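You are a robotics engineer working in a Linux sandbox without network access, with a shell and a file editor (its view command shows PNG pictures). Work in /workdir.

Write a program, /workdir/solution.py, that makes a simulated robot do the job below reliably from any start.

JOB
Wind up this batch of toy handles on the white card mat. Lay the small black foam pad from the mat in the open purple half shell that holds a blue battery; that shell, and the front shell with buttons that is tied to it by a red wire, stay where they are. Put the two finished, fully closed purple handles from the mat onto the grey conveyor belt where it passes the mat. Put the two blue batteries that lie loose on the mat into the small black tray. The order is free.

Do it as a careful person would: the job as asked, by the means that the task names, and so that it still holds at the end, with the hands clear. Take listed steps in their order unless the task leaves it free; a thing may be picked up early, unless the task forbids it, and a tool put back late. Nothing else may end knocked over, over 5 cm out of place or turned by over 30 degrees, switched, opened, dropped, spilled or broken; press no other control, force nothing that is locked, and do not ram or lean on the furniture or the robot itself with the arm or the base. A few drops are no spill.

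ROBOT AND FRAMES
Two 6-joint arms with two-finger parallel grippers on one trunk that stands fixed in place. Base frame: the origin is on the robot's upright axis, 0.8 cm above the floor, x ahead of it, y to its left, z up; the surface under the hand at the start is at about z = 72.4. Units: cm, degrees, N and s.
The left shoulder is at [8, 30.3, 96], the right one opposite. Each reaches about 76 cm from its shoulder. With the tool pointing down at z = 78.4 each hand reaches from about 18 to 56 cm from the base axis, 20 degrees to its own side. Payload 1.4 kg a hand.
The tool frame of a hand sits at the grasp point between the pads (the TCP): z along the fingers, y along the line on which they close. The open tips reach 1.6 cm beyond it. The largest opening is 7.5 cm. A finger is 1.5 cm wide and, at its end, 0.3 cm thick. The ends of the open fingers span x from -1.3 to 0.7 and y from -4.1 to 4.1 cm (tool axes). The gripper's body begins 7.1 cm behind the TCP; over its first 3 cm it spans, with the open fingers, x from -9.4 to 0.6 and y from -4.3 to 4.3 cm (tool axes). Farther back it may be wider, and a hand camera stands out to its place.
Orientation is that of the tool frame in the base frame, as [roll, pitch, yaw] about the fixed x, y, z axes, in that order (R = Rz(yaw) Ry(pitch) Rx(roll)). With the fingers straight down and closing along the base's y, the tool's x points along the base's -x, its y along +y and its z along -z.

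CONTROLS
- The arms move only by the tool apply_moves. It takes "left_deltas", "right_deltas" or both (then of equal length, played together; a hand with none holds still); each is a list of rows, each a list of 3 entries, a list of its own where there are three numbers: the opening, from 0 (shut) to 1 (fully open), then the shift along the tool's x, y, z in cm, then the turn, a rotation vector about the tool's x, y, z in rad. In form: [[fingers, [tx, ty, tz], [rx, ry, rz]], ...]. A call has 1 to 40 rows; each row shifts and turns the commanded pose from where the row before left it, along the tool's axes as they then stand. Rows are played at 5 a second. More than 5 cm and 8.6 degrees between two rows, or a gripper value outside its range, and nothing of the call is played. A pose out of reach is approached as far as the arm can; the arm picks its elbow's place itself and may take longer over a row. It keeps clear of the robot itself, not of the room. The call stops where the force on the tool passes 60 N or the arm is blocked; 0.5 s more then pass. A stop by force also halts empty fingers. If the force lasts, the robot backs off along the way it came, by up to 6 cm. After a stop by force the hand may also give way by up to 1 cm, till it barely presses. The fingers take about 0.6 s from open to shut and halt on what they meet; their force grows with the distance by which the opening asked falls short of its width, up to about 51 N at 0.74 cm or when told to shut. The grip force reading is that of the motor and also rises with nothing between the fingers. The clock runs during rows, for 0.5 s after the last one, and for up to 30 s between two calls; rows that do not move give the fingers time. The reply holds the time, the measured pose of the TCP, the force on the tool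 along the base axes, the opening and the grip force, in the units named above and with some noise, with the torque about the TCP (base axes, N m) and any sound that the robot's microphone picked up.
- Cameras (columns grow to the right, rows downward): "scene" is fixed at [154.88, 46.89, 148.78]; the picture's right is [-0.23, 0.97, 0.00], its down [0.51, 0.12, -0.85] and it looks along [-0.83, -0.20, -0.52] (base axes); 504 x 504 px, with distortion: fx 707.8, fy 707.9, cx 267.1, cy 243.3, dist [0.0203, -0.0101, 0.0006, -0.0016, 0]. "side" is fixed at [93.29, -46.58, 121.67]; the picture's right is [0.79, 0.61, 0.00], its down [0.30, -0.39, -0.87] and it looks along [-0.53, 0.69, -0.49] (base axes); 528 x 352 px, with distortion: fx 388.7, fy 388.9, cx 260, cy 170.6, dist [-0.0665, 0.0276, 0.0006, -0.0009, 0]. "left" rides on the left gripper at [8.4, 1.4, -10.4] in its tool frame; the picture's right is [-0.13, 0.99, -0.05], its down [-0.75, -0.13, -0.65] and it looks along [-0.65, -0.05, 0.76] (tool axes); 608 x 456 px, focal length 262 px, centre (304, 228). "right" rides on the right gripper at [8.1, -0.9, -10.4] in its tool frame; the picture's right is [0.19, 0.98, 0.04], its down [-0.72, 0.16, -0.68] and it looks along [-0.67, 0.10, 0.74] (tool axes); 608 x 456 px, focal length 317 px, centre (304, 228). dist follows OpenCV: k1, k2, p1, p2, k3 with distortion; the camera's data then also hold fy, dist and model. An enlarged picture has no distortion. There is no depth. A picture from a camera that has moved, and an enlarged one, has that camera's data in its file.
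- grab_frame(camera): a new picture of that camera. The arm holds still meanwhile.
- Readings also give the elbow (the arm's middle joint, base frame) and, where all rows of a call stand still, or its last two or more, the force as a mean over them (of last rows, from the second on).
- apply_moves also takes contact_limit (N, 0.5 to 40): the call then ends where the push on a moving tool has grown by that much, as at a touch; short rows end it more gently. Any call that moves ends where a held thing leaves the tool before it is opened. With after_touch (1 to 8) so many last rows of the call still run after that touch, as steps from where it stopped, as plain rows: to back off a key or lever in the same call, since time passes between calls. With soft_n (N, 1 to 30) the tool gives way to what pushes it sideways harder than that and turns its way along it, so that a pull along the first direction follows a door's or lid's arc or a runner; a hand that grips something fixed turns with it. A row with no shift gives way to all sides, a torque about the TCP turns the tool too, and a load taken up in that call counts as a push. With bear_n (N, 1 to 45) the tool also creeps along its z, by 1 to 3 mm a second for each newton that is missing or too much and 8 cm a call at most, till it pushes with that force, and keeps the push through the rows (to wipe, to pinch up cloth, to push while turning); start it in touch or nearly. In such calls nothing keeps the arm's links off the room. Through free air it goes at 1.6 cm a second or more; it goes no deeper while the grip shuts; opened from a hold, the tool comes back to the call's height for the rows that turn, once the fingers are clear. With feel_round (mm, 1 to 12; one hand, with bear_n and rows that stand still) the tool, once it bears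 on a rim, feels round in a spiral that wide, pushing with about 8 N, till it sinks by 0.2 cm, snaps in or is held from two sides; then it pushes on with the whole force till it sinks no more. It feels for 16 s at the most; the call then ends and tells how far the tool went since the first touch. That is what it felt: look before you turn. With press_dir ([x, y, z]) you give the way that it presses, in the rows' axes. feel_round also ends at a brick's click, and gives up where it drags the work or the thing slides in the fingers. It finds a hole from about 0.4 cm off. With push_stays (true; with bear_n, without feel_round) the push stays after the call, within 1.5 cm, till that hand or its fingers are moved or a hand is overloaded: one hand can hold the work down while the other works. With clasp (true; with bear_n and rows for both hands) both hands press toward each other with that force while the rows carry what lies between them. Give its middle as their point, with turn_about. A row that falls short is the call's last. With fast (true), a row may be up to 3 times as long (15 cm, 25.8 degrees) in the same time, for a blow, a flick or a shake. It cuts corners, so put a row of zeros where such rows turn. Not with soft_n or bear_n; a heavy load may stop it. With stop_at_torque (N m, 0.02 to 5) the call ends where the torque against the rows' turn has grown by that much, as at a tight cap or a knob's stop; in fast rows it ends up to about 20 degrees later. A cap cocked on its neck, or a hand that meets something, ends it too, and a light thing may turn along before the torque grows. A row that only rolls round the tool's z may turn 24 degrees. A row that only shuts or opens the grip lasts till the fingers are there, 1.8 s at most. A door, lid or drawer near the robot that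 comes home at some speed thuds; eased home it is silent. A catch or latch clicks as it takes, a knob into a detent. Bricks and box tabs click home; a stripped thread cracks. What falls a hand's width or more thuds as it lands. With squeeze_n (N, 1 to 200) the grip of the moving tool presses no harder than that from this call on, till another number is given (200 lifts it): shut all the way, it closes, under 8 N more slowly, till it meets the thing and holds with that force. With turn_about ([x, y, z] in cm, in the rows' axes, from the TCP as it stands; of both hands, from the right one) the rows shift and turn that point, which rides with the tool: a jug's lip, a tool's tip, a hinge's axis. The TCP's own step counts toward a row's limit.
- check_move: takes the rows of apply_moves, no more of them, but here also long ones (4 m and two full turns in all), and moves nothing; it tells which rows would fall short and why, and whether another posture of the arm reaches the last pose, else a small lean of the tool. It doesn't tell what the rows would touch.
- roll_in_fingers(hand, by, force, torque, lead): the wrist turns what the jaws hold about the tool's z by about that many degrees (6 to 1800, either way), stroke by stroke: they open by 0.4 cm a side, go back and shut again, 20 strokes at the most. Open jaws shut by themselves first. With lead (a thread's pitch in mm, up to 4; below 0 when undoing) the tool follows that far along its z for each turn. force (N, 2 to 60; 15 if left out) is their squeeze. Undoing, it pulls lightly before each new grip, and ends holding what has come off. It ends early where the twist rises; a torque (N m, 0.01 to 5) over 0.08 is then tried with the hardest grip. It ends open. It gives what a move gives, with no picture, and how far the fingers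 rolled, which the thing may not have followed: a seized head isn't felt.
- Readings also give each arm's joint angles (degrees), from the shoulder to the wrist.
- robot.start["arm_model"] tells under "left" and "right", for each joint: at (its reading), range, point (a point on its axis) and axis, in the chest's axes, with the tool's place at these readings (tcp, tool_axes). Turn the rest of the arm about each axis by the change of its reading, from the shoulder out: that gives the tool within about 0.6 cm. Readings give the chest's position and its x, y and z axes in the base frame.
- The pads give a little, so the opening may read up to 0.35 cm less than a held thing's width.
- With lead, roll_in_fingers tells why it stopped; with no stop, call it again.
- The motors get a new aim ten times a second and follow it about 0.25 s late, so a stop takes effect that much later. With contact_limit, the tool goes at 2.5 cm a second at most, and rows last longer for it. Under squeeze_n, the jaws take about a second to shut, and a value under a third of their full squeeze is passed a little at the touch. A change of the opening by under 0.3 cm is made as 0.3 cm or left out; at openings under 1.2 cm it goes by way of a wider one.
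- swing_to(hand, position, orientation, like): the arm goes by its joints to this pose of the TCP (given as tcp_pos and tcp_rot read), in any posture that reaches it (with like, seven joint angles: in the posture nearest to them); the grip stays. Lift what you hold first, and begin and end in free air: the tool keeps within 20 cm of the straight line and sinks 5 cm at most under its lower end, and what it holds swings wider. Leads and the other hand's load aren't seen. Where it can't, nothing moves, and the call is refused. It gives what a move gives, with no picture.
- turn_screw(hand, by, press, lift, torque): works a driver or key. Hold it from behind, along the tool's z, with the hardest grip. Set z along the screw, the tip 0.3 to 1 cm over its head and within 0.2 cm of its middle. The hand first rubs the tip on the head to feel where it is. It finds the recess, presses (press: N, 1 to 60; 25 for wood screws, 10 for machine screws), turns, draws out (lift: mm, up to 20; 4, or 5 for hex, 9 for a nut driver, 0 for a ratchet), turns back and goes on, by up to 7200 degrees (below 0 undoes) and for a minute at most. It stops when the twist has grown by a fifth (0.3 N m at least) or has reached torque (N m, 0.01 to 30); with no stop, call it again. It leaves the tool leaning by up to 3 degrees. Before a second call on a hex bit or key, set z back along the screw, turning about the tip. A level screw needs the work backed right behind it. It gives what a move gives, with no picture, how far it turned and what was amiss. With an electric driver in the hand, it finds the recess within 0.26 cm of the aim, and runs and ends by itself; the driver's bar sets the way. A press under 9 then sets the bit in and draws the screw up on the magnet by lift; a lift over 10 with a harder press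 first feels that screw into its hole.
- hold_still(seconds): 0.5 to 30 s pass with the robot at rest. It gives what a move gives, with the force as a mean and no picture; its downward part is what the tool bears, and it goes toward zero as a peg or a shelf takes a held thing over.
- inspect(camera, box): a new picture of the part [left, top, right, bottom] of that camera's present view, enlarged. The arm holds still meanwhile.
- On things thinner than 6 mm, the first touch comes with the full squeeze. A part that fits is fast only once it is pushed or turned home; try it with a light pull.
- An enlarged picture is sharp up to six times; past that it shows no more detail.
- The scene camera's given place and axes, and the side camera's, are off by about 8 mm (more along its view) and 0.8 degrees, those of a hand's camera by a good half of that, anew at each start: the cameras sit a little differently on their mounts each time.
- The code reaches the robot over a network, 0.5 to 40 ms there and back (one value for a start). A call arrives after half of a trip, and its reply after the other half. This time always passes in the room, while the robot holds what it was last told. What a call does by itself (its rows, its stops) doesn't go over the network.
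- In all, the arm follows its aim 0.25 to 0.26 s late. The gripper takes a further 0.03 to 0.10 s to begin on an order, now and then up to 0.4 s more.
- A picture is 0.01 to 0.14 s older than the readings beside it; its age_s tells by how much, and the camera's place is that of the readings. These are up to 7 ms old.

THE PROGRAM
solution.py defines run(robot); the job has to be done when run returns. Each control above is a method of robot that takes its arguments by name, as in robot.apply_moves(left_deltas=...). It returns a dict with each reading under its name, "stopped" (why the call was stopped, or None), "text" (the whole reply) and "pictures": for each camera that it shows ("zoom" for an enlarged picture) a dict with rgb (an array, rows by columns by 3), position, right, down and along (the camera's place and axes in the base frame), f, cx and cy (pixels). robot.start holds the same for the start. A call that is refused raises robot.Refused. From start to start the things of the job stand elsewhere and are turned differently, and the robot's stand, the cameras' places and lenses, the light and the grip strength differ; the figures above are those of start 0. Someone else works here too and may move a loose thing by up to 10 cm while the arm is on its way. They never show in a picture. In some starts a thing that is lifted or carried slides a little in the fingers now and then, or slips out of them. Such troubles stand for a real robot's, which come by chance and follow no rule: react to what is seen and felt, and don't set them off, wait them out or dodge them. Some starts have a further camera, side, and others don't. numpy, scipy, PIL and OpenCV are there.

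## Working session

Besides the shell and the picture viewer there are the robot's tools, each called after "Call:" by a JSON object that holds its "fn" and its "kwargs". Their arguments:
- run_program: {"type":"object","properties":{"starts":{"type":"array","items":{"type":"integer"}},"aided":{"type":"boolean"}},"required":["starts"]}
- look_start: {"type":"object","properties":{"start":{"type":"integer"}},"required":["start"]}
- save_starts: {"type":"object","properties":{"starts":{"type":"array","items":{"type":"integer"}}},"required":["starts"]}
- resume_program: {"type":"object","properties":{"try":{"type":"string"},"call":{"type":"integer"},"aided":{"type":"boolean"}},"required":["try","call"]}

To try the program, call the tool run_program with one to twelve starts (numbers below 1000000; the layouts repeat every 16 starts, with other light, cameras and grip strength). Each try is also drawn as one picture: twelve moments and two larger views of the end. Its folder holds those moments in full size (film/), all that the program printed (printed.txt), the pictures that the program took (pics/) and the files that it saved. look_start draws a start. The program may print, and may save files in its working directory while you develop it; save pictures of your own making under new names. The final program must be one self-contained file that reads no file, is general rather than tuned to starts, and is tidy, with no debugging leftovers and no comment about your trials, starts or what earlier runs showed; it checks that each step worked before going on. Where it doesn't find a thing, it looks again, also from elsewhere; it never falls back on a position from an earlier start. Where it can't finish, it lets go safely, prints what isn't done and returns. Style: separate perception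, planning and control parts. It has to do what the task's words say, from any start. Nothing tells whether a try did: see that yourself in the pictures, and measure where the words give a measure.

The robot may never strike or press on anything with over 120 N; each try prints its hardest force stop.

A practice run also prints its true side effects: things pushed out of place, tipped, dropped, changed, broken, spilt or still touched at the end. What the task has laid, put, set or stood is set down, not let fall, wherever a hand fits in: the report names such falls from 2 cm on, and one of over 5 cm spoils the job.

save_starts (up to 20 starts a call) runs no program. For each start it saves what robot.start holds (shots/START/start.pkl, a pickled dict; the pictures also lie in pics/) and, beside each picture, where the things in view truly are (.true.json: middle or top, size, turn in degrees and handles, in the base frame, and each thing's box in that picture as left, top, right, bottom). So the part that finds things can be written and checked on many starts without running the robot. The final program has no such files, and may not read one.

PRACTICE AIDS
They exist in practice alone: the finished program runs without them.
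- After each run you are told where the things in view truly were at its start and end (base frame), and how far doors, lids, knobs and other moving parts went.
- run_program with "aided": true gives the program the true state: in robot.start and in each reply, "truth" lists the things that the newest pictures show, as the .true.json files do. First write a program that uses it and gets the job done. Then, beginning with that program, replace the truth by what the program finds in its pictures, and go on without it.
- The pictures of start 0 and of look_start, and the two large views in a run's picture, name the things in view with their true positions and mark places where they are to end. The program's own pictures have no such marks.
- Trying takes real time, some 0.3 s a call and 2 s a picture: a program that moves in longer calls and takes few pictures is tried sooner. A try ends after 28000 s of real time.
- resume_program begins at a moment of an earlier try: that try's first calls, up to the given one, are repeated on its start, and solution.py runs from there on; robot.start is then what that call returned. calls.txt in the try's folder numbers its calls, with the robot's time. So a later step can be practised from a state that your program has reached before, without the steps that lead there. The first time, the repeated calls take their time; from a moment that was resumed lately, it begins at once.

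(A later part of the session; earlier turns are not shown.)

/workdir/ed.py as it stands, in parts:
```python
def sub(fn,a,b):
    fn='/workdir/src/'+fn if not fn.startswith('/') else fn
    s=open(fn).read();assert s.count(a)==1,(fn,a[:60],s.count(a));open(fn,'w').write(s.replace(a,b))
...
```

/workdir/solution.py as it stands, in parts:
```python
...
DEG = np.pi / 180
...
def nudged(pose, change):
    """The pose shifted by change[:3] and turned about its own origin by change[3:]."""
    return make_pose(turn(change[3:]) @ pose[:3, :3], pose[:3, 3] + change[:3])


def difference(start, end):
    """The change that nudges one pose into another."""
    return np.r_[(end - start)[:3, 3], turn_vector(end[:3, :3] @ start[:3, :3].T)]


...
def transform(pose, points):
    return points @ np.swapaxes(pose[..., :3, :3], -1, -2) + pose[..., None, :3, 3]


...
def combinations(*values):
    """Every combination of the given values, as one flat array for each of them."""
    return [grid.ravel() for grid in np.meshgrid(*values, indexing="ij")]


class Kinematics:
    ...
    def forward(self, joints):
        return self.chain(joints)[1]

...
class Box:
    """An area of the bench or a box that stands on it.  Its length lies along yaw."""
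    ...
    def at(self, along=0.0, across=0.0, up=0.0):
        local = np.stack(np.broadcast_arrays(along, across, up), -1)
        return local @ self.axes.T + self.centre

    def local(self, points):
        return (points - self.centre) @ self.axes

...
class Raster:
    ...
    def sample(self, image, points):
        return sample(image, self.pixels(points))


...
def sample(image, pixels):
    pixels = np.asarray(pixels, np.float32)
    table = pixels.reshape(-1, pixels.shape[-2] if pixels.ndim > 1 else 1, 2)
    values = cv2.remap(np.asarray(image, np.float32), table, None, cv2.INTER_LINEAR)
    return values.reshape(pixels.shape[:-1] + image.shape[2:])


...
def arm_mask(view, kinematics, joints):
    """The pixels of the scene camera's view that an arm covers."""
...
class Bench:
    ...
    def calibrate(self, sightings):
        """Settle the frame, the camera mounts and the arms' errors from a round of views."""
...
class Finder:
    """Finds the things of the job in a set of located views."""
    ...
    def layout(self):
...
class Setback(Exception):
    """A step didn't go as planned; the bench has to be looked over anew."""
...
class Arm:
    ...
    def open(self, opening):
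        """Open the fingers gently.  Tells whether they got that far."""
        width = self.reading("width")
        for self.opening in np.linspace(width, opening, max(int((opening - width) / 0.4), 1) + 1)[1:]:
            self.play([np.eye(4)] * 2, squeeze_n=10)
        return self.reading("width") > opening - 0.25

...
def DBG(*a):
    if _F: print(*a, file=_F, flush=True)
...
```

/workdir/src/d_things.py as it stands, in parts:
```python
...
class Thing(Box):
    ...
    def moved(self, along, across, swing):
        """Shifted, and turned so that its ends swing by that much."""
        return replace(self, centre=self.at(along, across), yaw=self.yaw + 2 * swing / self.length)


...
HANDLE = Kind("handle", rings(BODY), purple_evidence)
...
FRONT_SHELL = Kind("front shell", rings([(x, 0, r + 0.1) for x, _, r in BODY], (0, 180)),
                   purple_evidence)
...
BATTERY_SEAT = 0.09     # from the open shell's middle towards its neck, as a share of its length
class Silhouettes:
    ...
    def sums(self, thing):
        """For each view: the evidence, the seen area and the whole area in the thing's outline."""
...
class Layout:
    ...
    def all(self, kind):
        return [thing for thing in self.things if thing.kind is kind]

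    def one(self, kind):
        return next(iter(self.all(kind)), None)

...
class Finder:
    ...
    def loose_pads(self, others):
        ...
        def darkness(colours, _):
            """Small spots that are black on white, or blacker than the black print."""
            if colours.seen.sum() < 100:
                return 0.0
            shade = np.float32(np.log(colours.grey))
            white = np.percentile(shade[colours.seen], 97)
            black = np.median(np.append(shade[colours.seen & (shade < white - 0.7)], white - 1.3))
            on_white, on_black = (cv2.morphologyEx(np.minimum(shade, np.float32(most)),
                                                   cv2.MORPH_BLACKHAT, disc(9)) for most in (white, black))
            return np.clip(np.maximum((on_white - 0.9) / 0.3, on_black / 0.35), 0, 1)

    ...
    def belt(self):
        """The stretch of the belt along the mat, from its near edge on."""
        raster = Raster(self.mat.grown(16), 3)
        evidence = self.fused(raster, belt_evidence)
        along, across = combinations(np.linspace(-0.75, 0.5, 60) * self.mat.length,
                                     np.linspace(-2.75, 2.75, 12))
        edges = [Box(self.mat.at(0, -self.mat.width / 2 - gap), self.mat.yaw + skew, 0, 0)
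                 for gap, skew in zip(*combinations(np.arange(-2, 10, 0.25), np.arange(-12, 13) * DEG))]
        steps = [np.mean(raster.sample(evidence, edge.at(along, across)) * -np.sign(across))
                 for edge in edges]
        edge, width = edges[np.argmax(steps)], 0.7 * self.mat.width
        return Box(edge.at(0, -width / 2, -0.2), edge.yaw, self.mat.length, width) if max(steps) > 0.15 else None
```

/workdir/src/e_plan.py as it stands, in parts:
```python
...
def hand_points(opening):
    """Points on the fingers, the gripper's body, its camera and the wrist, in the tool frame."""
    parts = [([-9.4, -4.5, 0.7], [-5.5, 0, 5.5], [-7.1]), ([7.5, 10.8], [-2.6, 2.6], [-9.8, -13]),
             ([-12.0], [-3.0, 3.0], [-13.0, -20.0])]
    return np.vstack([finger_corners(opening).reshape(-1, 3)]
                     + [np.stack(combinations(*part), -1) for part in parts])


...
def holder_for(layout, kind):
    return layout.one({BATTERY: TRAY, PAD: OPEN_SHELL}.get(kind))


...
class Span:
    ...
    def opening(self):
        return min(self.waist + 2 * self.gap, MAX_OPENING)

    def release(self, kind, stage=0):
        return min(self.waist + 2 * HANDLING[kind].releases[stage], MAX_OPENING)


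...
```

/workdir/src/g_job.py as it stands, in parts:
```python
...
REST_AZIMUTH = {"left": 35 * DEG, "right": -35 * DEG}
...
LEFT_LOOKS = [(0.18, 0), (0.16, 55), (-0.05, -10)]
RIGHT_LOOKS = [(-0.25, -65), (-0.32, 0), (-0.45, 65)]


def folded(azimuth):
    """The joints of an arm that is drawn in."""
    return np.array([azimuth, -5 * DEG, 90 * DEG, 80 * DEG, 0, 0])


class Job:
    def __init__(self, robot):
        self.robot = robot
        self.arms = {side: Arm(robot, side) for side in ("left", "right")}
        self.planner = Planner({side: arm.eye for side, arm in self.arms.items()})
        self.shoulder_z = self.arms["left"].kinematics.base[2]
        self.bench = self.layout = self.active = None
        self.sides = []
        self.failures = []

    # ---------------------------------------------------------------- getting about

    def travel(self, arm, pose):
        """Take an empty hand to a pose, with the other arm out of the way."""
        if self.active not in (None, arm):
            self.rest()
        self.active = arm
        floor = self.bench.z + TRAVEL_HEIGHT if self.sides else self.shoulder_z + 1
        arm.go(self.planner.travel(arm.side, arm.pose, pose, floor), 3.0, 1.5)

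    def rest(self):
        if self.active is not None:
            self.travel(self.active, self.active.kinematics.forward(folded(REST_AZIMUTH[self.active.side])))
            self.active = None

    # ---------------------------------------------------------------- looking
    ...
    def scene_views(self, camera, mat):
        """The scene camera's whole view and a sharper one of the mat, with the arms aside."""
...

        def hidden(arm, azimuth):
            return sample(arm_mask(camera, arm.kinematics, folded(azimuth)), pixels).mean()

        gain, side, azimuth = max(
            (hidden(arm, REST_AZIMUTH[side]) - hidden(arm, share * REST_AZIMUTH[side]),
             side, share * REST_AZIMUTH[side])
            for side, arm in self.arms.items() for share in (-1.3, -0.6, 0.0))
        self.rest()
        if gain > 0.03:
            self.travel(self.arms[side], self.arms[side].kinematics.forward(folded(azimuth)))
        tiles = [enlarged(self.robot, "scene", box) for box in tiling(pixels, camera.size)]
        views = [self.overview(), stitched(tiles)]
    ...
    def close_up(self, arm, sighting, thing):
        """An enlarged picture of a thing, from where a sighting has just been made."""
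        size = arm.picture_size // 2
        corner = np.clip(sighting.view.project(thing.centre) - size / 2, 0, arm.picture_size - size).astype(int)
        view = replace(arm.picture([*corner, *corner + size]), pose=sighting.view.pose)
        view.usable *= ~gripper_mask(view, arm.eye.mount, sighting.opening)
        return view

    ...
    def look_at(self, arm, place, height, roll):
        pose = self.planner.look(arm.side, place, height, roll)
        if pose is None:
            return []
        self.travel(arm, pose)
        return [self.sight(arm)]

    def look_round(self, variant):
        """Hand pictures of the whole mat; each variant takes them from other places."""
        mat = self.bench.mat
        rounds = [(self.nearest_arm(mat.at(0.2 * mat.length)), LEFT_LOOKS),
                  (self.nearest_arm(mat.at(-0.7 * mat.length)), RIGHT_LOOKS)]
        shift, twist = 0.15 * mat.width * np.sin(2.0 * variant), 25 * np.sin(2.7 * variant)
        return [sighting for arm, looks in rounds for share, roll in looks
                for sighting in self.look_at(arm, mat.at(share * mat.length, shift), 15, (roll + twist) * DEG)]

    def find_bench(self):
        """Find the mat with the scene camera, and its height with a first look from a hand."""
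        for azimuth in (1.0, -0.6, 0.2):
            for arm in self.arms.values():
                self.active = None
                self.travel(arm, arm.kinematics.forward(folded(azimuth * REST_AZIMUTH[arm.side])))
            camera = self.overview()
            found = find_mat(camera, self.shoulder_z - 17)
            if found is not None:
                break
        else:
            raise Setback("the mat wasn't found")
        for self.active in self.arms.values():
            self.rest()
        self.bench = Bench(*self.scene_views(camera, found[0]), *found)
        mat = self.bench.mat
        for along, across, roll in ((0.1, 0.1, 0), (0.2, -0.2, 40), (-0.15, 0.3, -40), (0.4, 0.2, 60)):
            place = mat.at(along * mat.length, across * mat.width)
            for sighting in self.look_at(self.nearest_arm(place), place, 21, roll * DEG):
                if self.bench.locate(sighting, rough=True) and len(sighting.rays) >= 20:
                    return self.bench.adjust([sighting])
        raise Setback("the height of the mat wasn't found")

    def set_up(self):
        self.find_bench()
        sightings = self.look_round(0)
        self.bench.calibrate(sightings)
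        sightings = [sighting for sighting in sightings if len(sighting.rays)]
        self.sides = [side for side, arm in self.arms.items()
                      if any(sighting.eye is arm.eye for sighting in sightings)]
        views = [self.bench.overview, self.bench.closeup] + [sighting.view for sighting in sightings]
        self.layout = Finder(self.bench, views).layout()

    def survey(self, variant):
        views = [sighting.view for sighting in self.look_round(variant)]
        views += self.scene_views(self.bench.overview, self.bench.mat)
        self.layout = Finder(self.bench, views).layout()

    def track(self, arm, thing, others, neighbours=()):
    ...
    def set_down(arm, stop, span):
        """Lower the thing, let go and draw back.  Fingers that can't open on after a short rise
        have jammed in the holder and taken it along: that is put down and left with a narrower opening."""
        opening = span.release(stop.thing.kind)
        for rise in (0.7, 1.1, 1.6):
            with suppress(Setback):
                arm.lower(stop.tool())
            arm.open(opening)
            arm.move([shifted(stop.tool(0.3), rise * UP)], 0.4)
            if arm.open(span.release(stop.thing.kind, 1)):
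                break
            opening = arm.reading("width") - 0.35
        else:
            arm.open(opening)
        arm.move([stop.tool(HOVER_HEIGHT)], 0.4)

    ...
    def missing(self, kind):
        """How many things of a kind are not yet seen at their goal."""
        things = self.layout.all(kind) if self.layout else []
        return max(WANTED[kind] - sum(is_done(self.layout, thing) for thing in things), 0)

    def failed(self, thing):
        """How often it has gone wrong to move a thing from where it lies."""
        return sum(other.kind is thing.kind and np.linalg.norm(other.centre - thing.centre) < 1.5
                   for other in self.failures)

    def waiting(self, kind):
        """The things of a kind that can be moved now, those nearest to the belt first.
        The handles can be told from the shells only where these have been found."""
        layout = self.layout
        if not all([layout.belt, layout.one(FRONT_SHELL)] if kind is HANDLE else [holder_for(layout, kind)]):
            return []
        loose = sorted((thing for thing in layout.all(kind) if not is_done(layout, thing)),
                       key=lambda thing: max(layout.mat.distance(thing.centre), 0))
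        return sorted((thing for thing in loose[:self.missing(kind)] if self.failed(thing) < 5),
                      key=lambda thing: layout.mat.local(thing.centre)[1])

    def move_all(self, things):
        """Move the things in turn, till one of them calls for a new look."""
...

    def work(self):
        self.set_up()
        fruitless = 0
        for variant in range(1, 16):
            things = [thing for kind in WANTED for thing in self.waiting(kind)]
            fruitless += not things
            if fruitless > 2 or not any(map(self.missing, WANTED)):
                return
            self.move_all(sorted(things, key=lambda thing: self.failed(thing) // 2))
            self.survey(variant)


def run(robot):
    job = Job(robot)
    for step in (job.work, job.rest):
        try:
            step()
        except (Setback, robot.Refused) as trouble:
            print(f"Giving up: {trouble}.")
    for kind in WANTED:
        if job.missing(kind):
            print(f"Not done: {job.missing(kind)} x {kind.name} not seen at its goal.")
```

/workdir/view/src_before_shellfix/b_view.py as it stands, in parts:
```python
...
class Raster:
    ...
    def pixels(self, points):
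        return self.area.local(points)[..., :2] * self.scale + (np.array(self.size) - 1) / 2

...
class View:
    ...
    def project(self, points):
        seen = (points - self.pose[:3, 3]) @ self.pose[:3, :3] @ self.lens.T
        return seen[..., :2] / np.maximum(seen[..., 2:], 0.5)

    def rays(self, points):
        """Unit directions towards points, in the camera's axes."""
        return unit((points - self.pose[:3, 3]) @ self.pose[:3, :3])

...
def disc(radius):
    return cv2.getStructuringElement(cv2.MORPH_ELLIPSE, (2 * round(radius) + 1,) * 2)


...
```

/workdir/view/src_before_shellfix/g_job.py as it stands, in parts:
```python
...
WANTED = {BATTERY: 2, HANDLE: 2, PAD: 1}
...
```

View /workdir/view/s.png

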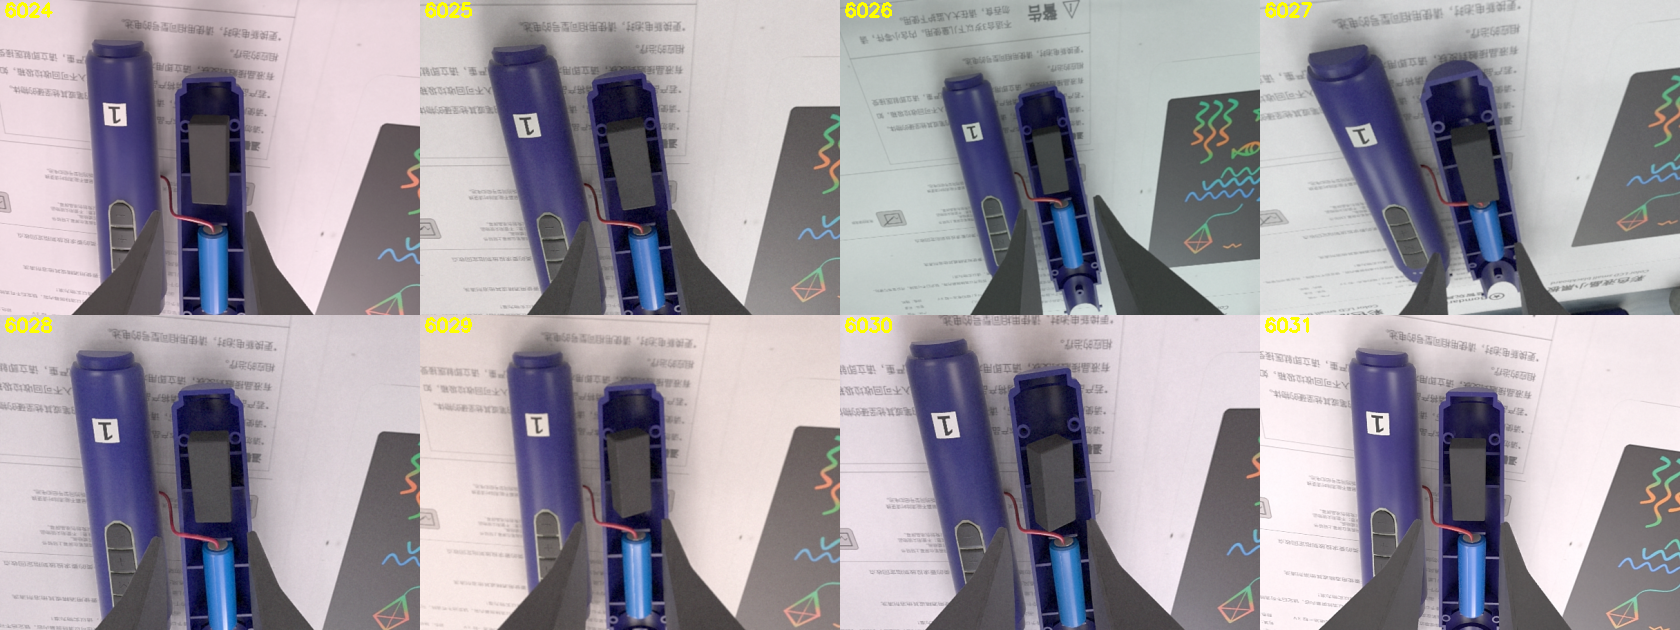

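```bash
cd /workdir && export OMP_NUM_THREADS=1 OPENBLAS_NUM_THREADS=1 && cp -r src src_bak_029 && python - <<'E'
from ed import *
sub('g_job.py','''    def set_up(self):
        self.find_bench()
        sightings = self.look_round(0)
        self.bench.calibrate(sightings)
        sightings = [sighting for sighting in sightings if len(sighting.rays)]
        self.sides = [side for side, arm in self.arms.items()
                      if any(sighting.eye is arm.eye for sighting in sightings)]
        views = [self.bench.overview, self.bench.closeup] + [sighting.view for sighting in sightings]
        self.layout = Finder(self.bench, views).layout()

    def survey(self, variant):
        views = [sighting.view for sighting in self.look_round(variant)]
        views += self.scene_views(self.bench.overview, self.bench.mat)
        self.layout = Finder(self.bench, views).layout()
''','''    def calibrating_views(self, variant):
        """A first round of views, which also calibrates the arms that reach the mat."""
        self.find_bench()
        sightings = self.look_round(variant)
        self.bench.calibrate(sightings)
        sightings = [sighting for sighting in sightings if len(sighting.rays)]
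        self.sides = [side for side, arm in self.arms.items()
                      if any(sighting.eye is arm.eye for sighting in sightings)]
        if not self.sides:
            raise Setback("the hands' cameras didn't recognise the mat")
        return [self.bench.overview, self.bench.closeup] + [sighting.view for sighting in sightings]

    def survey(self, variant):
        """Find out anew what lies where."""
        if self.sides:
            views = [sighting.view for sighting in self.look_round(variant)]
            views += self.scene_views(self.bench.overview, self.bench.mat)
        else:
            views = self.calibrating_views(variant)
        self.layout = Finder(self.bench, views).layout()
''')
sub('g_job.py','''    def work(self):
        self.set_up()
        fruitless = 0
        for variant in range(1, 16):
            things = [thing for kind in WANTED for thing in self.waiting(kind)]
            fruitless += not things
            if fruitless > 2 or not any(map(self.missing, WANTED)):
                return
            self.move_all(sorted(things, key=lambda thing: self.failed(thing) // 2))
            self.survey(variant)
''','''    def work(self):
        """Look and move things by turns, till all is seen to be done or looking no longer helps."""
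        fruitless = 0
        for variant in range(MOST_ROUNDS):
            things = []
            try:
                self.survey(variant)
                things = [thing for kind in WANTED for thing in self.waiting(kind)]
            except Setback as setback:
                print(f"Looking again: {setback}.")
            fruitless += not things
            if fruitless > MOST_FRUITLESS_ROUNDS or not any(map(self.missing, WANTED)):
                return
            self.move_all(sorted(things, key=lambda thing: self.failed(thing) // 2))
''')
sub('g_job.py','except (Setback, robot.Refused) as trouble:','except Exception as trouble:')
sub('g_job.py','''RIGHT_LOOKS = [(-0.25, -65), (-0.32, 0), (-0.45, 65)]
''','''RIGHT_LOOKS = [(-0.25, -65), (-0.32, 0), (-0.45, 65)]
MOST_ROUNDS = 16
MOST_FRUITLESS_ROUNDS = 3
MOST_FAILURES = 5       # with one thing at one place
''')
sub('g_job.py','self.failed(thing) < 5)','self.failed(thing) < MOST_FAILURES)')
sub('g_job.py','''class Job:
    def __init__''','''class Job:
    """Ties perception, planning and control together."""

    def __init__''')
sub('g_job.py','''        self.sides = []
        self.failures = []
''','''        self.sides = []         # of the arms that are calibrated
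        self.failures = []      # things as they lay when moving them went wrong
''')
sub('g_job.py','''            for arm in self.arms.values():
                self.active = None
                self.travel(arm, arm.kinematics.forward(folded(azimuth * REST_AZIMUTH[arm.side])))
            camera''','''            self.fold_both(share)
            camera''')
sub('g_job.py','for azimuth in (1.0, -0.6, 0.2):','for share in (1.0, -0.6, 0.2):')
sub('g_job.py','''        for self.active in self.arms.values():
            self.rest()
''','''        self.fold_both(1.0)
''')
sub('g_job.py','''    def rest(self):
        if self.active is not None:
            self.travel(self.active, self.active.kinematics.forward(folded(REST_AZIMUTH[self.active.side])))
            self.active = None
''','''    def fold(self, arm, share):
        self.travel(arm, arm.kinematics.forward(folded(arm.side, share)))

    def fold_both(self, share):
        for arm in self.arms.values():
            self.fold(arm, share)
            self.active = None

    def rest(self):
        if self.active is not None:
            self.fold(self.active, 1.0)
            self.active = None
''')
sub('g_job.py','''def folded(azimuth):
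    """The joints of an arm that is drawn in."""
    return np.array([azimuth, -5 * DEG''','''def folded(side, share):
    """The joints of an arm that is drawn in, and swung out by a share of its angle of rest."""
    return np.array([share * REST_AZIMUTH[side], -5 * DEG''')
sub('g_job.py','''        def hidden(arm, azimuth):
            return sample(arm_mask(camera, arm.kinematics, folded(azimuth)), pixels).mean()

        gain, side, azimuth = max(
            (hidden(arm, REST_AZIMUTH[side]) - hidden(arm, share * REST_AZIMUTH[side]),
             side, share * REST_AZIMUTH[side])
            for side, arm in self.arms.items() for share in (-1.3, -0.6, 0.0))
        self.rest()
        if gain > 0.03:
            self.travel(self.arms[side], self.arms[side].kinematics.forward(folded(azimuth)))
''','''        def hidden(side, share):
            return sample(arm_mask(camera, self.arms[side].kinematics, folded(side, share)), pixels).mean()

        gain, side, share = max((hidden(side, 1.0) - hidden(side, share), side, share)
                                for side, share in product(self.arms, (-1.3, -0.6, 0.0)))
        self.rest()
        if gain > 0.03:
            self.fold(self.arms[side], share)
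''')
E
cat > final.sh <<'E'
#!/bin/sh
cd /workdir; cat src/[a-g]_*.py | grep -v '^ *DBG(' > solution.py; python -c "import solution"; grep -c DBG solution.py
E
chmod +x final.sh; ./final.sh; awk 'length>110{print FILENAME": "FNR": "length}' solution.py; python -m pyflakes solution.py 2>&1 | head; grep -n "set_up\|folded(" src/*.py t*.py | cut -c1-140; cat src/z_trouble.py
```

```text
0
solution.py: 237: 111
solution.py: 1016: 112
solution.py: 1141: 113
solution.py: 1722: 112
solution.py: 1745: 111
python3.13: No module named pyflakes
src/g_job.py:16:def folded(side, share):
src/g_job.py:44:        self.travel(arm, arm.kinematics.forward(folded(arm.side, share)))
src/g_job.py:68:            return sample(arm_mask(camera, self.arms[side].kinematics, folded(side, share)), pixels).mean()
t49.py:1:# replay set_up, then locate every later hand picture with first reach 1.0 and 2.0
t49.py:12:    L=calls(d);R=Replay(L);J=G.Job(R);J.set_up();B=J.bench;o=[]
# dev only: falsify own beliefs / let go in mid-carry
_rng = np.random.default_rng()
_todo = {}
_old_transfer = Job.move_all
def _move_all(s, things):
    if not _todo:
        _todo.update(move=[BATTERY, TRAY, HANDLE, PAD] if MODE != 'slip' else [], slip=[BATTERY, HANDLE, PAD] if MODE != 'move' else [])
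    for kind in _todo['move'][:1]:
        c = [t for t in s.layout.all(kind) if kind is TRAY or t in things]
        if c:
            t = c[_rng.integers(len(c))]
            for _ in range(200):
                u = replace(t, centre=t.centre + _rng.uniform(1.5, 8) * heading(_rng.uniform(0, 7)), yaw=t.yaw + _rng.normal() * 0.3)
                if clearance(s.layout.without(t), transform(u.pose, footprint(u))) > 1.5: break
            print('TEST belief', kind.name, t.local(u.centre)[:2]); t.centre, t.yaw = u.centre, u.yaw
        _todo['move'].pop(0)
    _old_transfer(s, things)
Job.move_all = _move_all
_old_bring = Job.bring
def _bring(s, arm, tr):
    kind = tr.take.thing.kind
    if kind in _todo['slip'] and (s.missing(kind) == 1 or _rng.random() < .5):
        _todo['slip'].remove(kind); k = _rng.integers(3, 29)
        arm.go(tr.path[:1], 0.8, 0.6); arm.move(tr.path[1:k], 1.6)
        d = arm.command[:3, :3].T @ (1.6 * unit((tr.path[k + 1] - tr.path[k - 1])[:3, 3]))
        o = (tr.span.waist + 1) / 7.5; z = [0, 0, 0]
        arm.readings = s.robot.apply_moves(**{arm.side + '_deltas': [[o, d.tolist(), z], [o, (d / 2).tolist(), z], [o, z, z], [o, z, z], [o, z, z], [arm.opening / 7.5, z, z]]})
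        arm.catch_up(np.array([arm.command, arm.command]))
        print('TEST let go', kind.name, k); raise Setback('test')
    _old_bring(s, arm, tr)
Job.bring = _bring
```

```bash
cd /workdir && for n in 237 1016 1141 1722 1745; do sed -n ${n}p solution.py; done; awk 'length>105' solution.py | wc -l; cat > lint.py <<'E'
import ast,collections,re
s=open('solution.py').read();T=ast.parse(s)
loads=collections.Counter(n.id for n in ast.walk(T) if isinstance(n,ast.Name) and isinstance(n.ctx,ast.Load))
attrs=collections.Counter(n.attr for n in ast.walk(T) if isinstance(n,ast.Attribute) and isinstance(n.ctx,ast.Load))
for n in ast.walk(T):
    if isinstance(n,(ast.FunctionDef,ast.ClassDef)) and not loads[n.name] and not attrs[n.name] and not n.name.startswith('__'): print('unused def',n.name)
    if isinstance(n,ast.Attribute) and isinstance(n.ctx,ast.Store) and not attrs[n.attr]: print('unused attr',n.attr,n.lineno)
    if isinstance(n,ast.alias) and not loads[n.asname or n.name]: print('unused import',n.name)
    if isinstance(n,ast.FunctionDef):
        L={m.id for m in ast.walk(n) if isinstance(m,ast.Name) and isinstance(m.ctx,ast.Load)}
        for m in ast.walk(n):
            if isinstance(m,ast.Name) and isinstance(m.ctx,ast.Store) and m.id not in L and m.id!='_': print('unused local',m.id,m.lineno)
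            if isinstance(m,ast.arg) and m.arg not in L and m.arg not in('_','self','cls'): print('unused arg',m.arg,m.lineno)
G={t.id for n in T.body if isinstance(n,ast.Assign) for t in n.targets}
for g in G:
    if not loads[g]: print('unused global',g)
F={n.name for n in T.body if isinstance(n,(ast.FunctionDef,ast.ClassDef))}
for n in ast.walk(T):
    if isinstance(n,ast.Name) and isinstance(n.ctx,ast.Store) and n.id in F: print('shadow',n.id,n.lineno)
    if isinstance(n,ast.arg) and n.arg in F: print('shadow arg',n.arg,n.lineno)
E
python lint.py; wc -l solution.py; grep -n -i "start\b\|trial\|earlier\|debug\|open(" solution.py | cut -c1-130
```

```text
        return self.pixels(camera + rays * (self.area.centre[2] - camera[2]) / np.minimum(rays[..., 2:], -0.1))
        shell = max((replace(centred, yaw=battery.yaw + half + skew).moved(-BATTERY_SEAT * centred.length, 0, 0)
        return Box(edge.at(0, -width / 2, -0.2), edge.yaw, self.mat.length, width) if max(steps) > 0.15 else None
        corner = np.clip(sighting.view.project(thing.centre) - size / 2, 0, arm.picture_size - size).astype(int)
                for sighting in self.look_at(arm, mat.at(share * mat.length, shift), 15, (roll + twist) * DEG)]
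19
unused def run
1957 solution.py
54:def difference(start, end):
56:    return np.r_[(end - start)[:3, 3], turn_vector(end[:3, :3] @ start[:3, :3].T)]
59:def between(start, end, shares):
61:    changes = shares * difference(start, end)
62:    return make_pose(turn(changes[:, 3:]) @ start[:3, :3], start[:3, 3] + changes[:, :3])
1449:    def travel(self, side, start, end, floor):
1456:        first, last = kinematics.inverse(raised(np.array([start, end])))[0]
1518:        self.robot, self.side, self.readings = robot, side, robot.start
1519:        self.kinematics = Kinematics(robot.start["arm_model"][side],
1520:                                     np.array(robot.start["chest position"]))
1521:        camera = View.of(robot.start["pictures"][side])
1600:    def open(self, opening):
1622:    changes = np.array([difference(start, end) for start, end in zip(path, path[1:])])
1688:        height, width = self.robot.start["pictures"]["scene"]["rgb"].shape[:2]
1825:            arm.open(transfer.span.opening)
1866:            arm.open(opening)
1868:            if arm.open(span.release(stop.thing.kind, 1)):
1872:            arm.open(opening)
```

```bash
cd /workdir && export OMP_NUM_THREADS=1 OPENBLAS_NUM_THREADS=1 && ./final.sh; awk 'length>105{print FNR": "$0}' solution.py
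```

```text
0
237:         return self.pixels(camera + rays * (self.area.centre[2] - camera[2]) / np.minimum(rays[..., 2:], -0.1))
454:     points = np.vstack([points, transform(tool, np.array([[5.0, 0, -12], [-5.0, 0, -12], [-2.0, 0, -3]]))])
458:         cv2.circle(mask, np.clip(view.project(point), -2e4, 2e4).astype(int).tolist(), int(radius), 1, -1)
789:             sums[k] = edges[:, 1] @ sample(table, np.clip(places, 0, np.array(self.raster.size) - 1)).mean(1)
1016:         shell = max((replace(centred, yaw=battery.yaw + half + skew).moved(-BATTERY_SEAT * centred.length, 0, 0)
1116:                                                    cv2.MORPH_BLACKHAT, disc(9)) for most in (white, black))
1141:         return Box(edge.at(0, -width / 2, -0.2), edge.yaw, self.mat.length, width) if max(steps) > 0.15 else None
1256:         along, across, yaw, half = combinations(np.linspace(-0.22, 0.22, 11), np.linspace(-0.16, 0.16, 5),
1384:             goal, rank = combinations(np.arange(len(goals)), [k for k in (0, 1, 3, 8, 20) if k < len(good)])
1386:             hands = transform(goals[goal] @ grips[1, good[column]], hand_points(span.release(thing.kind)))
1629:     return np.array([nudged(path[leg], (place - leg) * changes[leg]) for leg, place in zip(legs, places)])
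1693:         zone = Box(mat.at(-0.15 * mat.length, -0.1 * mat.width), mat.yaw, 1.35 * mat.length, 1.3 * mat.width)
1697:             return sample(arm_mask(camera, self.arms[side].kinematics, folded(side, share)), pixels).mean()
1716:             arm.slack = difference(arm.kinematics.forward(sighting.joints + arm.eye.offsets), sighting.tool)
1722:         corner = np.clip(sighting.view.project(thing.centre) - size / 2, 0, arm.picture_size - size).astype(int)
1745:                 for sighting in self.look_at(arm, mat.at(share * mat.length, shift), 15, (roll + twist) * DEG)]
1861:         have jammed in the holder and taken it along: that is put down and left with a narrower opening."""
1908:         if not all([layout.belt, layout.one(FRONT_SHELL)] if kind is HANDLE else [holder_for(layout, kind)]):
1912:         return sorted((thing for thing in loose[:self.missing(kind)] if self.failed(thing) < MOST_FAILURES),
```

```bash
cd /workdir && export OMP_NUM_THREADS=1 OPENBLAS_NUM_THREADS=1 && python - <<'E'
from ed import *
sub('b_view.py','''        return self.pixels(camera + rays * (self.area.centre[2] - camera[2]) / np.minimum(rays[..., 2:], -0.1))
''','''        drop = self.area.centre[2] - camera[2]
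        return self.pixels(camera + rays * drop / np.minimum(rays[..., 2:], -0.1))
''')
sub('c_calib.py','''    points = np.vstack([points, transform(tool, np.array([[5.0, 0, -12], [-5.0, 0, -12], [-2.0, 0, -3]]))])
''','''    hand = np.array([[5.0, 0, -12], [-5.0, 0, -12], [-2.0, 0, -3]])
    points = np.vstack([points, transform(tool, hand)])
''')
sub('c_calib.py','''        cv2.circle(mask, np.clip(view.project(point), -2e4, 2e4).astype(int).tolist(), int(radius), 1, -1)
''','''        centre = np.clip(view.project(point), -2e4, 2e4).astype(int)
        cv2.circle(mask, centre.tolist(), int(radius), 1, -1)
''')
sub('d_things.py','''            sums[k] = edges[:, 1] @ sample(table, np.clip(places, 0, np.array(self.raster.size) - 1)).mean(1)
''','''            places = np.clip(places, 0, np.array(self.raster.size) - 1)
            sums[k] = edges[:, 1] @ sample(table, places).mean(1)
''')
sub('d_things.py','''        shell = max((replace(centred, yaw=battery.yaw + half + skew).moved(-BATTERY_SEAT * centred.length, 0, 0)
''','''        offset = -BATTERY_SEAT * centred.length
        shell = max((replace(centred, yaw=battery.yaw + half + skew).moved(offset, 0, 0)
''')
sub('d_things.py','''            on_white, on_black = (cv2.morphologyEx(np.minimum(shade, np.float32(most)),
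                                                   cv2.MORPH_BLACKHAT, disc(9)) for most in (white, black))
''','''            on_white, on_black = (cv2.morphologyEx(np.minimum(shade, most), cv2.MORPH_BLACKHAT, disc(9))
                                  for most in np.float32([white, black]))
''')
sub('d_things.py','''        edge, width = edges[np.argmax(steps)], 0.7 * self.mat.width
        return Box(edge.at(0, -width / 2, -0.2), edge.yaw, self.mat.length, width) if max(steps) > 0.15 else None
''','''        if max(steps) < 0.15:
            return None
        edge, width = edges[np.argmax(steps)], 0.7 * self.mat.width
        return Box(edge.at(0, -width / 2, -0.2), edge.yaw, self.mat.length, width)
''')
sub('e_plan.py','''        along, across, yaw, half = combinations(np.linspace(-0.22, 0.22, 11), np.linspace(-0.16, 0.16, 5),
                                                np.arange(-36, 37, 12) * DEG, [0, np.pi])
''','''        along, across, yaw, half = combinations(
            np.linspace(-0.22, 0.22, 11), np.linspace(-0.16, 0.16, 5),
            np.arange(-36, 37, 12) * DEG, [0, np.pi])
''')
sub('e_plan.py','''            goal, rank = combinations(np.arange(len(goals)), [k for k in (0, 1, 3, 8, 20) if k < len(good)])
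''','''            ranks = [rank for rank in (0, 1, 3, 8, 20) if rank < len(good)]
            goal, rank = combinations(np.arange(len(goals)), ranks)
''')
sub('e_plan.py','''            hands = transform(goals[goal] @ grips[1, good[column]], hand_points(span.release(thing.kind)))
''','''            opened = hand_points(span.release(thing.kind))
            hands = transform(goals[goal] @ grips[1, good[column]], opened)
''')
sub('f_control.py','''    return np.array([nudged(path[leg], (place - leg) * changes[leg]) for leg, place in zip(legs, places)])
''','''    return np.array([nudged(path[leg], share * changes[leg]) for leg, share in zip(legs, places - legs)])
''')
sub('g_job.py','''        zone = Box(mat.at(-0.15 * mat.length, -0.1 * mat.width), mat.yaw, 1.35 * mat.length, 1.3 * mat.width)
''','''        zone = Box(mat.at(-0.15 * mat.length, -0.1 * mat.width), mat.yaw,
                   1.35 * mat.length, 1.3 * mat.width)
''')
sub('g_job.py','''            return sample(arm_mask(camera, self.arms[side].kinematics, folded(side, share)), pixels).mean()
''','''            mask = arm_mask(camera, self.arms[side].kinematics, folded(side, share))
            return sample(mask, pixels).mean()
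''')
sub('g_job.py','''            arm.slack = difference(arm.kinematics.forward(sighting.joints + arm.eye.offsets), sighting.tool)
''','''            expected = arm.kinematics.forward(sighting.joints + arm.eye.offsets)
            arm.slack = difference(expected, sighting.tool)
''')
sub('g_job.py','''        size = arm.picture_size // 2
        corner = np.clip(sighting.view.project(thing.centre) - size / 2, 0, arm.picture_size - size).astype(int)
''','''        size, middle = arm.picture_size // 2, sighting.view.project(thing.centre)
        corner = np.clip(middle - size / 2, 0, arm.picture_size - size).astype(int)
''')
sub('g_job.py','''        return [sighting for arm, looks in rounds for share, roll in looks
                for sighting in self.look_at(arm, mat.at(share * mat.length, shift), 15, (roll + twist) * DEG)]
''','''        sightings = []
        for arm, looks in rounds:
            for share, roll in looks:
                place = mat.at(share * mat.length, shift)
                sightings += self.look_at(arm, place, 15, (roll + twist) * DEG)
        return sightings
''')
sub('g_job.py','''        """Lower the thing, let go and draw back.  Fingers that can't open on after a short rise
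        have jammed in the holder and taken it along: that is put down and left with a narrower opening."""
''','''        """Lower the thing, let go and draw back.  Fingers that can't open further after a short
        rise have jammed in the holder and taken it along: they put it down and leave it with a
        narrower opening."""
''')
sub('g_job.py','''        if not all([layout.belt, layout.one(FRONT_SHELL)] if kind is HANDLE else [holder_for(layout, kind)]):
            return []
''','''        needed = [layout.belt, layout.one(FRONT_SHELL)] if kind is HANDLE else [holder_for(layout, kind)]
        if not all(needed):
            return []
''')
sub('g_job.py','''        return sorted((thing for thing in loose[:self.missing(kind)] if self.failed(thing) < MOST_FAILURES),
                      key=lambda thing: layout.mat.local(thing.centre)[1])
''','''        movable = [thing for thing in loose[:self.missing(kind)] if self.failed(thing) < MOST_FAILURES]
        return sorted(movable, key=lambda thing: layout.mat.local(thing.centre)[1])
''')
E
./final.sh; awk 'length>105{print FNR": "$0}' solution.py; python lint.py; sed -n '/^# The job/,/^    # -* moving things/p' solution.py
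```

```text
0
unused def run
# The job
# ======================================================================================

REST_AZIMUTH = {"left": 35 * DEG, "right": -35 * DEG}
# Places to look at, as shares of the mat's length, with the wrist's roll in degrees.
LEFT_LOOKS = [(0.18, 0), (0.16, 55), (-0.05, -10)]
RIGHT_LOOKS = [(-0.25, -65), (-0.32, 0), (-0.45, 65)]
MOST_ROUNDS = 16
MOST_FRUITLESS_ROUNDS = 3
MOST_FAILURES = 5       # with one thing at one place


def folded(side, share):
    """The joints of an arm that is drawn in, and swung out by a share of its angle of rest."""
    return np.array([share * REST_AZIMUTH[side], -5 * DEG, 90 * DEG, 80 * DEG, 0, 0])


class Job:
    """Ties perception, planning and control together."""

    def __init__(self, robot):
        self.robot = robot
        self.arms = {side: Arm(robot, side) for side in ("left", "right")}
        self.planner = Planner({side: arm.eye for side, arm in self.arms.items()})
        self.shoulder_z = self.arms["left"].kinematics.base[2]
        self.bench = self.layout = self.active = None
        self.sides = []         # of the arms that are calibrated
        self.failures = []      # things as they lay when moving them went wrong

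    # ---------------------------------------------------------------- getting about

    def travel(self, arm, pose):
        """Take an empty hand to a pose, with the other arm out of the way."""
        if self.active not in (None, arm):
            self.rest()
        self.active = arm
        floor = self.bench.z + TRAVEL_HEIGHT if self.sides else self.shoulder_z + 1
        arm.go(self.planner.travel(arm.side, arm.pose, pose, floor), 3.0, 1.5)

    def fold(self, arm, share):
        self.travel(arm, arm.kinematics.forward(folded(arm.side, share)))

    def fold_both(self, share):
        for arm in self.arms.values():
            self.fold(arm, share)
            self.active = None

    def rest(self):
        if self.active is not None:
            self.fold(self.active, 1.0)
            self.active = None

    # ---------------------------------------------------------------- looking

    def overview(self):
        height, width = self.robot.start["pictures"]["scene"]["rgb"].shape[:2]
        return enlarged(self.robot, "scene", [0, 0, width, height])

    def scene_views(self, camera, mat):
        """The scene camera's whole view and a sharper one of the mat, with the arms aside."""
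        zone = Box(mat.at(-0.15 * mat.length, -0.1 * mat.width), mat.yaw,
                   1.35 * mat.length, 1.3 * mat.width)
        pixels = camera.project(Raster(zone, 0.5).points().reshape(-1, 3))

        def hidden(side, share):
            mask = arm_mask(camera, self.arms[side].kinematics, folded(side, share))
            return sample(mask, pixels).mean()

        gain, side, share = max((hidden(side, 1.0) - hidden(side, share), side, share)
                                for side, share in product(self.arms, (-1.3, -0.6, 0.0)))
        self.rest()
        if gain > 0.03:
            self.fold(self.arms[side], share)
        tiles = [enlarged(self.robot, "scene", box) for box in tiling(pixels, camera.size)]
        views = [self.overview(), stitched(tiles)]
        for view, arm in product(views, self.arms.values()):
            view.pose = camera.pose
            view.usable *= ~arm_mask(view, arm.kinematics, arm.joints)
        return views

    def sight(self, arm):
        """A picture from the hand, which also tells where the hand truly is."""
        sighting = Sighting(arm.eye, arm.picture(), arm.reading("width"))
        if arm.side in self.sides:
            self.bench.locate(sighting)
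            expected = arm.kinematics.forward(sighting.joints + arm.eye.offsets)
            arm.slack = difference(expected, sighting.tool)
        return sighting

    def close_up(self, arm, sighting, thing):
        """An enlarged picture of a thing, from where a sighting has just been made."""
        size, middle = arm.picture_size // 2, sighting.view.project(thing.centre)
        corner = np.clip(middle - size / 2, 0, arm.picture_size - size).astype(int)
        view = replace(arm.picture([*corner, *corner + size]), pose=sighting.view.pose)
        view.usable *= ~gripper_mask(view, arm.eye.mount, sighting.opening)
        return view

    def nearest_arm(self, place):
        return min((self.arms[side] for side in self.sides or self.arms),
                   key=lambda arm: np.linalg.norm(arm.kinematics.base - place))

    def look_at(self, arm, place, height, roll):
        pose = self.planner.look(arm.side, place, height, roll)
        if pose is None:
            return []
        self.travel(arm, pose)
        return [self.sight(arm)]

    def look_round(self, variant):
        """Hand pictures of the whole mat; each variant takes them from other places."""
        mat = self.bench.mat
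        rounds = [(self.nearest_arm(mat.at(0.2 * mat.length)), LEFT_LOOKS),
                  (self.nearest_arm(mat.at(-0.7 * mat.length)), RIGHT_LOOKS)]
        shift, twist = 0.15 * mat.width * np.sin(2.0 * variant), 25 * np.sin(2.7 * variant)
        sightings = []
        for arm, looks in rounds:
            for share, roll in looks:
                place = mat.at(share * mat.length, shift)
                sightings += self.look_at(arm, place, 15, (roll + twist) * DEG)
        return sightings

    def find_bench(self):
        """Find the mat with the scene camera, and its height with a first look from a hand."""
        for share in (1.0, -0.6, 0.2):
            self.fold_both(share)
            camera = self.overview()
            found = find_mat(camera, self.shoulder_z - 17)
            if found is not None:
                break
        else:
            raise Setback("the mat wasn't found")
        self.fold_both(1.0)
        self.bench = Bench(*self.scene_views(camera, found[0]), *found)
        mat = self.bench.mat
        for along, across, roll in ((0.1, 0.1, 0), (0.2, -0.2, 40), (-0.15, 0.3, -40), (0.4, 0.2, 60)):
            place = mat.at(along * mat.length, across * mat.width)
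            for sighting in self.look_at(self.nearest_arm(place), place, 21, roll * DEG):
                if self.bench.locate(sighting, rough=True) and len(sighting.rays) >= 20:
                    return self.bench.adjust([sighting])
        raise Setback("the height of the mat wasn't found")

    def calibrating_views(self, variant):
        """A first round of views, which also calibrates the arms that reach the mat."""
        self.find_bench()
        sightings = self.look_round(variant)
        self.bench.calibrate(sightings)
        sightings = [sighting for sighting in sightings if len(sighting.rays)]
        self.sides = [side for side, arm in self.arms.items()
                      if any(sighting.eye is arm.eye for sighting in sightings)]
        if not self.sides:
            raise Setback("the hands' cameras didn't recognise the mat")
        return [self.bench.overview, self.bench.closeup] + [sighting.view for sighting in sightings]

    def survey(self, variant):
        """Find out anew what lies where."""
        if self.sides:
            views = [sighting.view for sighting in self.look_round(variant)]
            views += self.scene_views(self.bench.overview, self.bench.mat)
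        else:
            views = self.calibrating_views(variant)
        self.layout = Finder(self.bench, views).layout()

    def track(self, arm, thing, others, neighbours=()):
        """Where a new picture from the hand shows a thing, if that is about where it was,
        and if none of the neighbours has been moved."""
        sighting = self.sight(arm)
        views = [self.close_up(arm, sighting, thing) if thing.kind is PAD else sighting.view]
        found = Finder(self.bench, views).tracked(thing, others)
        if found is None:
            raise Setback(f"the {thing.kind.name} isn't where it was expected")
        for neighbour in neighbours:
            around = [found] + [other for other in others if other is not neighbour]
            if Finder(self.bench, [sighting.view]).gone(neighbour, around):
                raise Setback(f"the {neighbour.kind.name} has been moved")
        return found

    # ---------------------------------------------------------------- moving things
```

Call:
{"fn": "run_program", "kwargs": {"starts": [70007]}}

```text
start 70007: the program ran to its end; ended at 285 s after 180 calls; force stops 0; side effects: none; picture: runs/030_start70007/film.png
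truly, at the start (base frame, cm): foam pad middle [34.7, 61.6, 85.0]; toy handle number one middle [40.2, 49.0, 85.2], turned -41.0 degrees; finished handle number twelve middle [60.1, 48.0, 86.2], turned 30.0 degrees; conveyor belt top [67.3, 69.6, 84.1], turned -50.0 degrees; finished handle number fourteen middle [35.2, 31.9, 86.2], turned 44.0 degrees; spare battery middle [46.6, 29.5, 85.1], turned -109.0 degrees; small parts tray top [54.4, 15.2, 84.4], turned 41.0 degrees; spare battery middle [60.0, 38.8, 85.1], turned -39.0 degrees; crumpled wad of tape middle [46.2, 22.6, 84.5], turned -88.0 degrees; crumpled wad of tape middle [42.9, 20.4, 84.5], turned 25.0 degrees; finished handle number fourteen plus button middle [35.7, 31.3, 88.1], slid to -0.0 (shut 0.0, open 0.1); finished handle number fourteen mode button middle [34.7, 32.3, 88.2], slid to -0.0 (shut 0.0, open 0.1); toy handle number one minus button middle [41.5, 43.7, 86.6], slid to -0.0 (shut 0.0, open 0.1); finished handle number fourteen power button middle [33.6, 33.5, 88.3], slid to -0.0 (shut 0.0, open 0.1); small parts tray middle [54.4, 15.2, 85.2], turned 41.0 degrees; toy handle number one plus button middle [42.5, 44.7, 86.7], slid to -0.0 (shut 0.0, open 0.1)
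truly, at the end (base frame, cm): foam pad middle [36.8, 45.1, 86.4]; toy handle number one middle [40.2, 49.0, 85.2], turned -41.0 degrees; finished handle number twelve middle [51.6, 73.8, 85.9], turned 42.0 degrees; conveyor belt top [67.3, 69.6, 84.1], turned -50.0 degrees; finished handle number fourteen middle [66.6, 56.5, 85.9], turned -138.0 degrees; spare battery middle [52.3, 17.0, 85.2], turned -103.0 degrees; small parts tray top [54.4, 15.2, 84.4], turned 41.0 degrees; spare battery middle [55.1, 13.7, 85.2], turned -115.0 degrees; flat strip of tape middle [22.6, 42.2, 84.4], turned -18.0 degrees; toy handle number one minus button middle [41.5, 43.7, 86.6], slid to -0.0 (shut 0.0, open 0.1); toy handle number one plus button middle [42.5, 44.7, 86.7], slid to -0.0 (shut 0.0, open 0.1); card mat top [37.5, 51.0, 84.4], turned -48.0 degrees; toy handle number one mode button middle [43.5, 45.7, 86.8], slid to -0.0 (shut 0.0, open 0.1); battery middle [41.0, 49.9, 85.6], turned -41.0 degrees; front shell middle [43.0, 45.2, 85.6], turned -45.0 degrees; toy handle number one power button middle [44.7, 46.9, 86.8], slid to -0.0 (shut 0.0, open 0.1)
truly, parts that move: finished handle number fourteen plus button slides from 0 (shut) to 1 (open) mm: -0 at the start, -0 to -0 on the way, -0 at the end; finished handle number fourteen mode button slides from 0 (shut) to 1 (open) mm: -0 at the start, -0 to -0 on the way, -0 at the end; toy handle number one minus button slides from 0 (shut) to 1 (open) mm: -0 at the start, -0 to -0 on the way, -0 at the end; finished handle number fourteen power button slides from 0 (shut) to 1 (open) mm: -0 at the start, -0 to -0 on the way, -0 at the end; toy handle number one plus button slides from 0 (shut) to 1 (open) mm: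 -0 at the start, -0 to -0 on the way, -0 at the end; toy handle number one mode button slides from 0 (shut) to 1 (open) mm: -0 at the start, -0 to -0 on the way, -0 at the end; finished handle number fourteen minus button slides from 0 (shut) to 1 (open) mm: -0 at the start, -0 to -0 on the way, -0 at the end; toy handle number one power button slides from 0 (shut) to 1 (open) mm: -0 at the start, -0 to -0 on the way, -0 at the end
```

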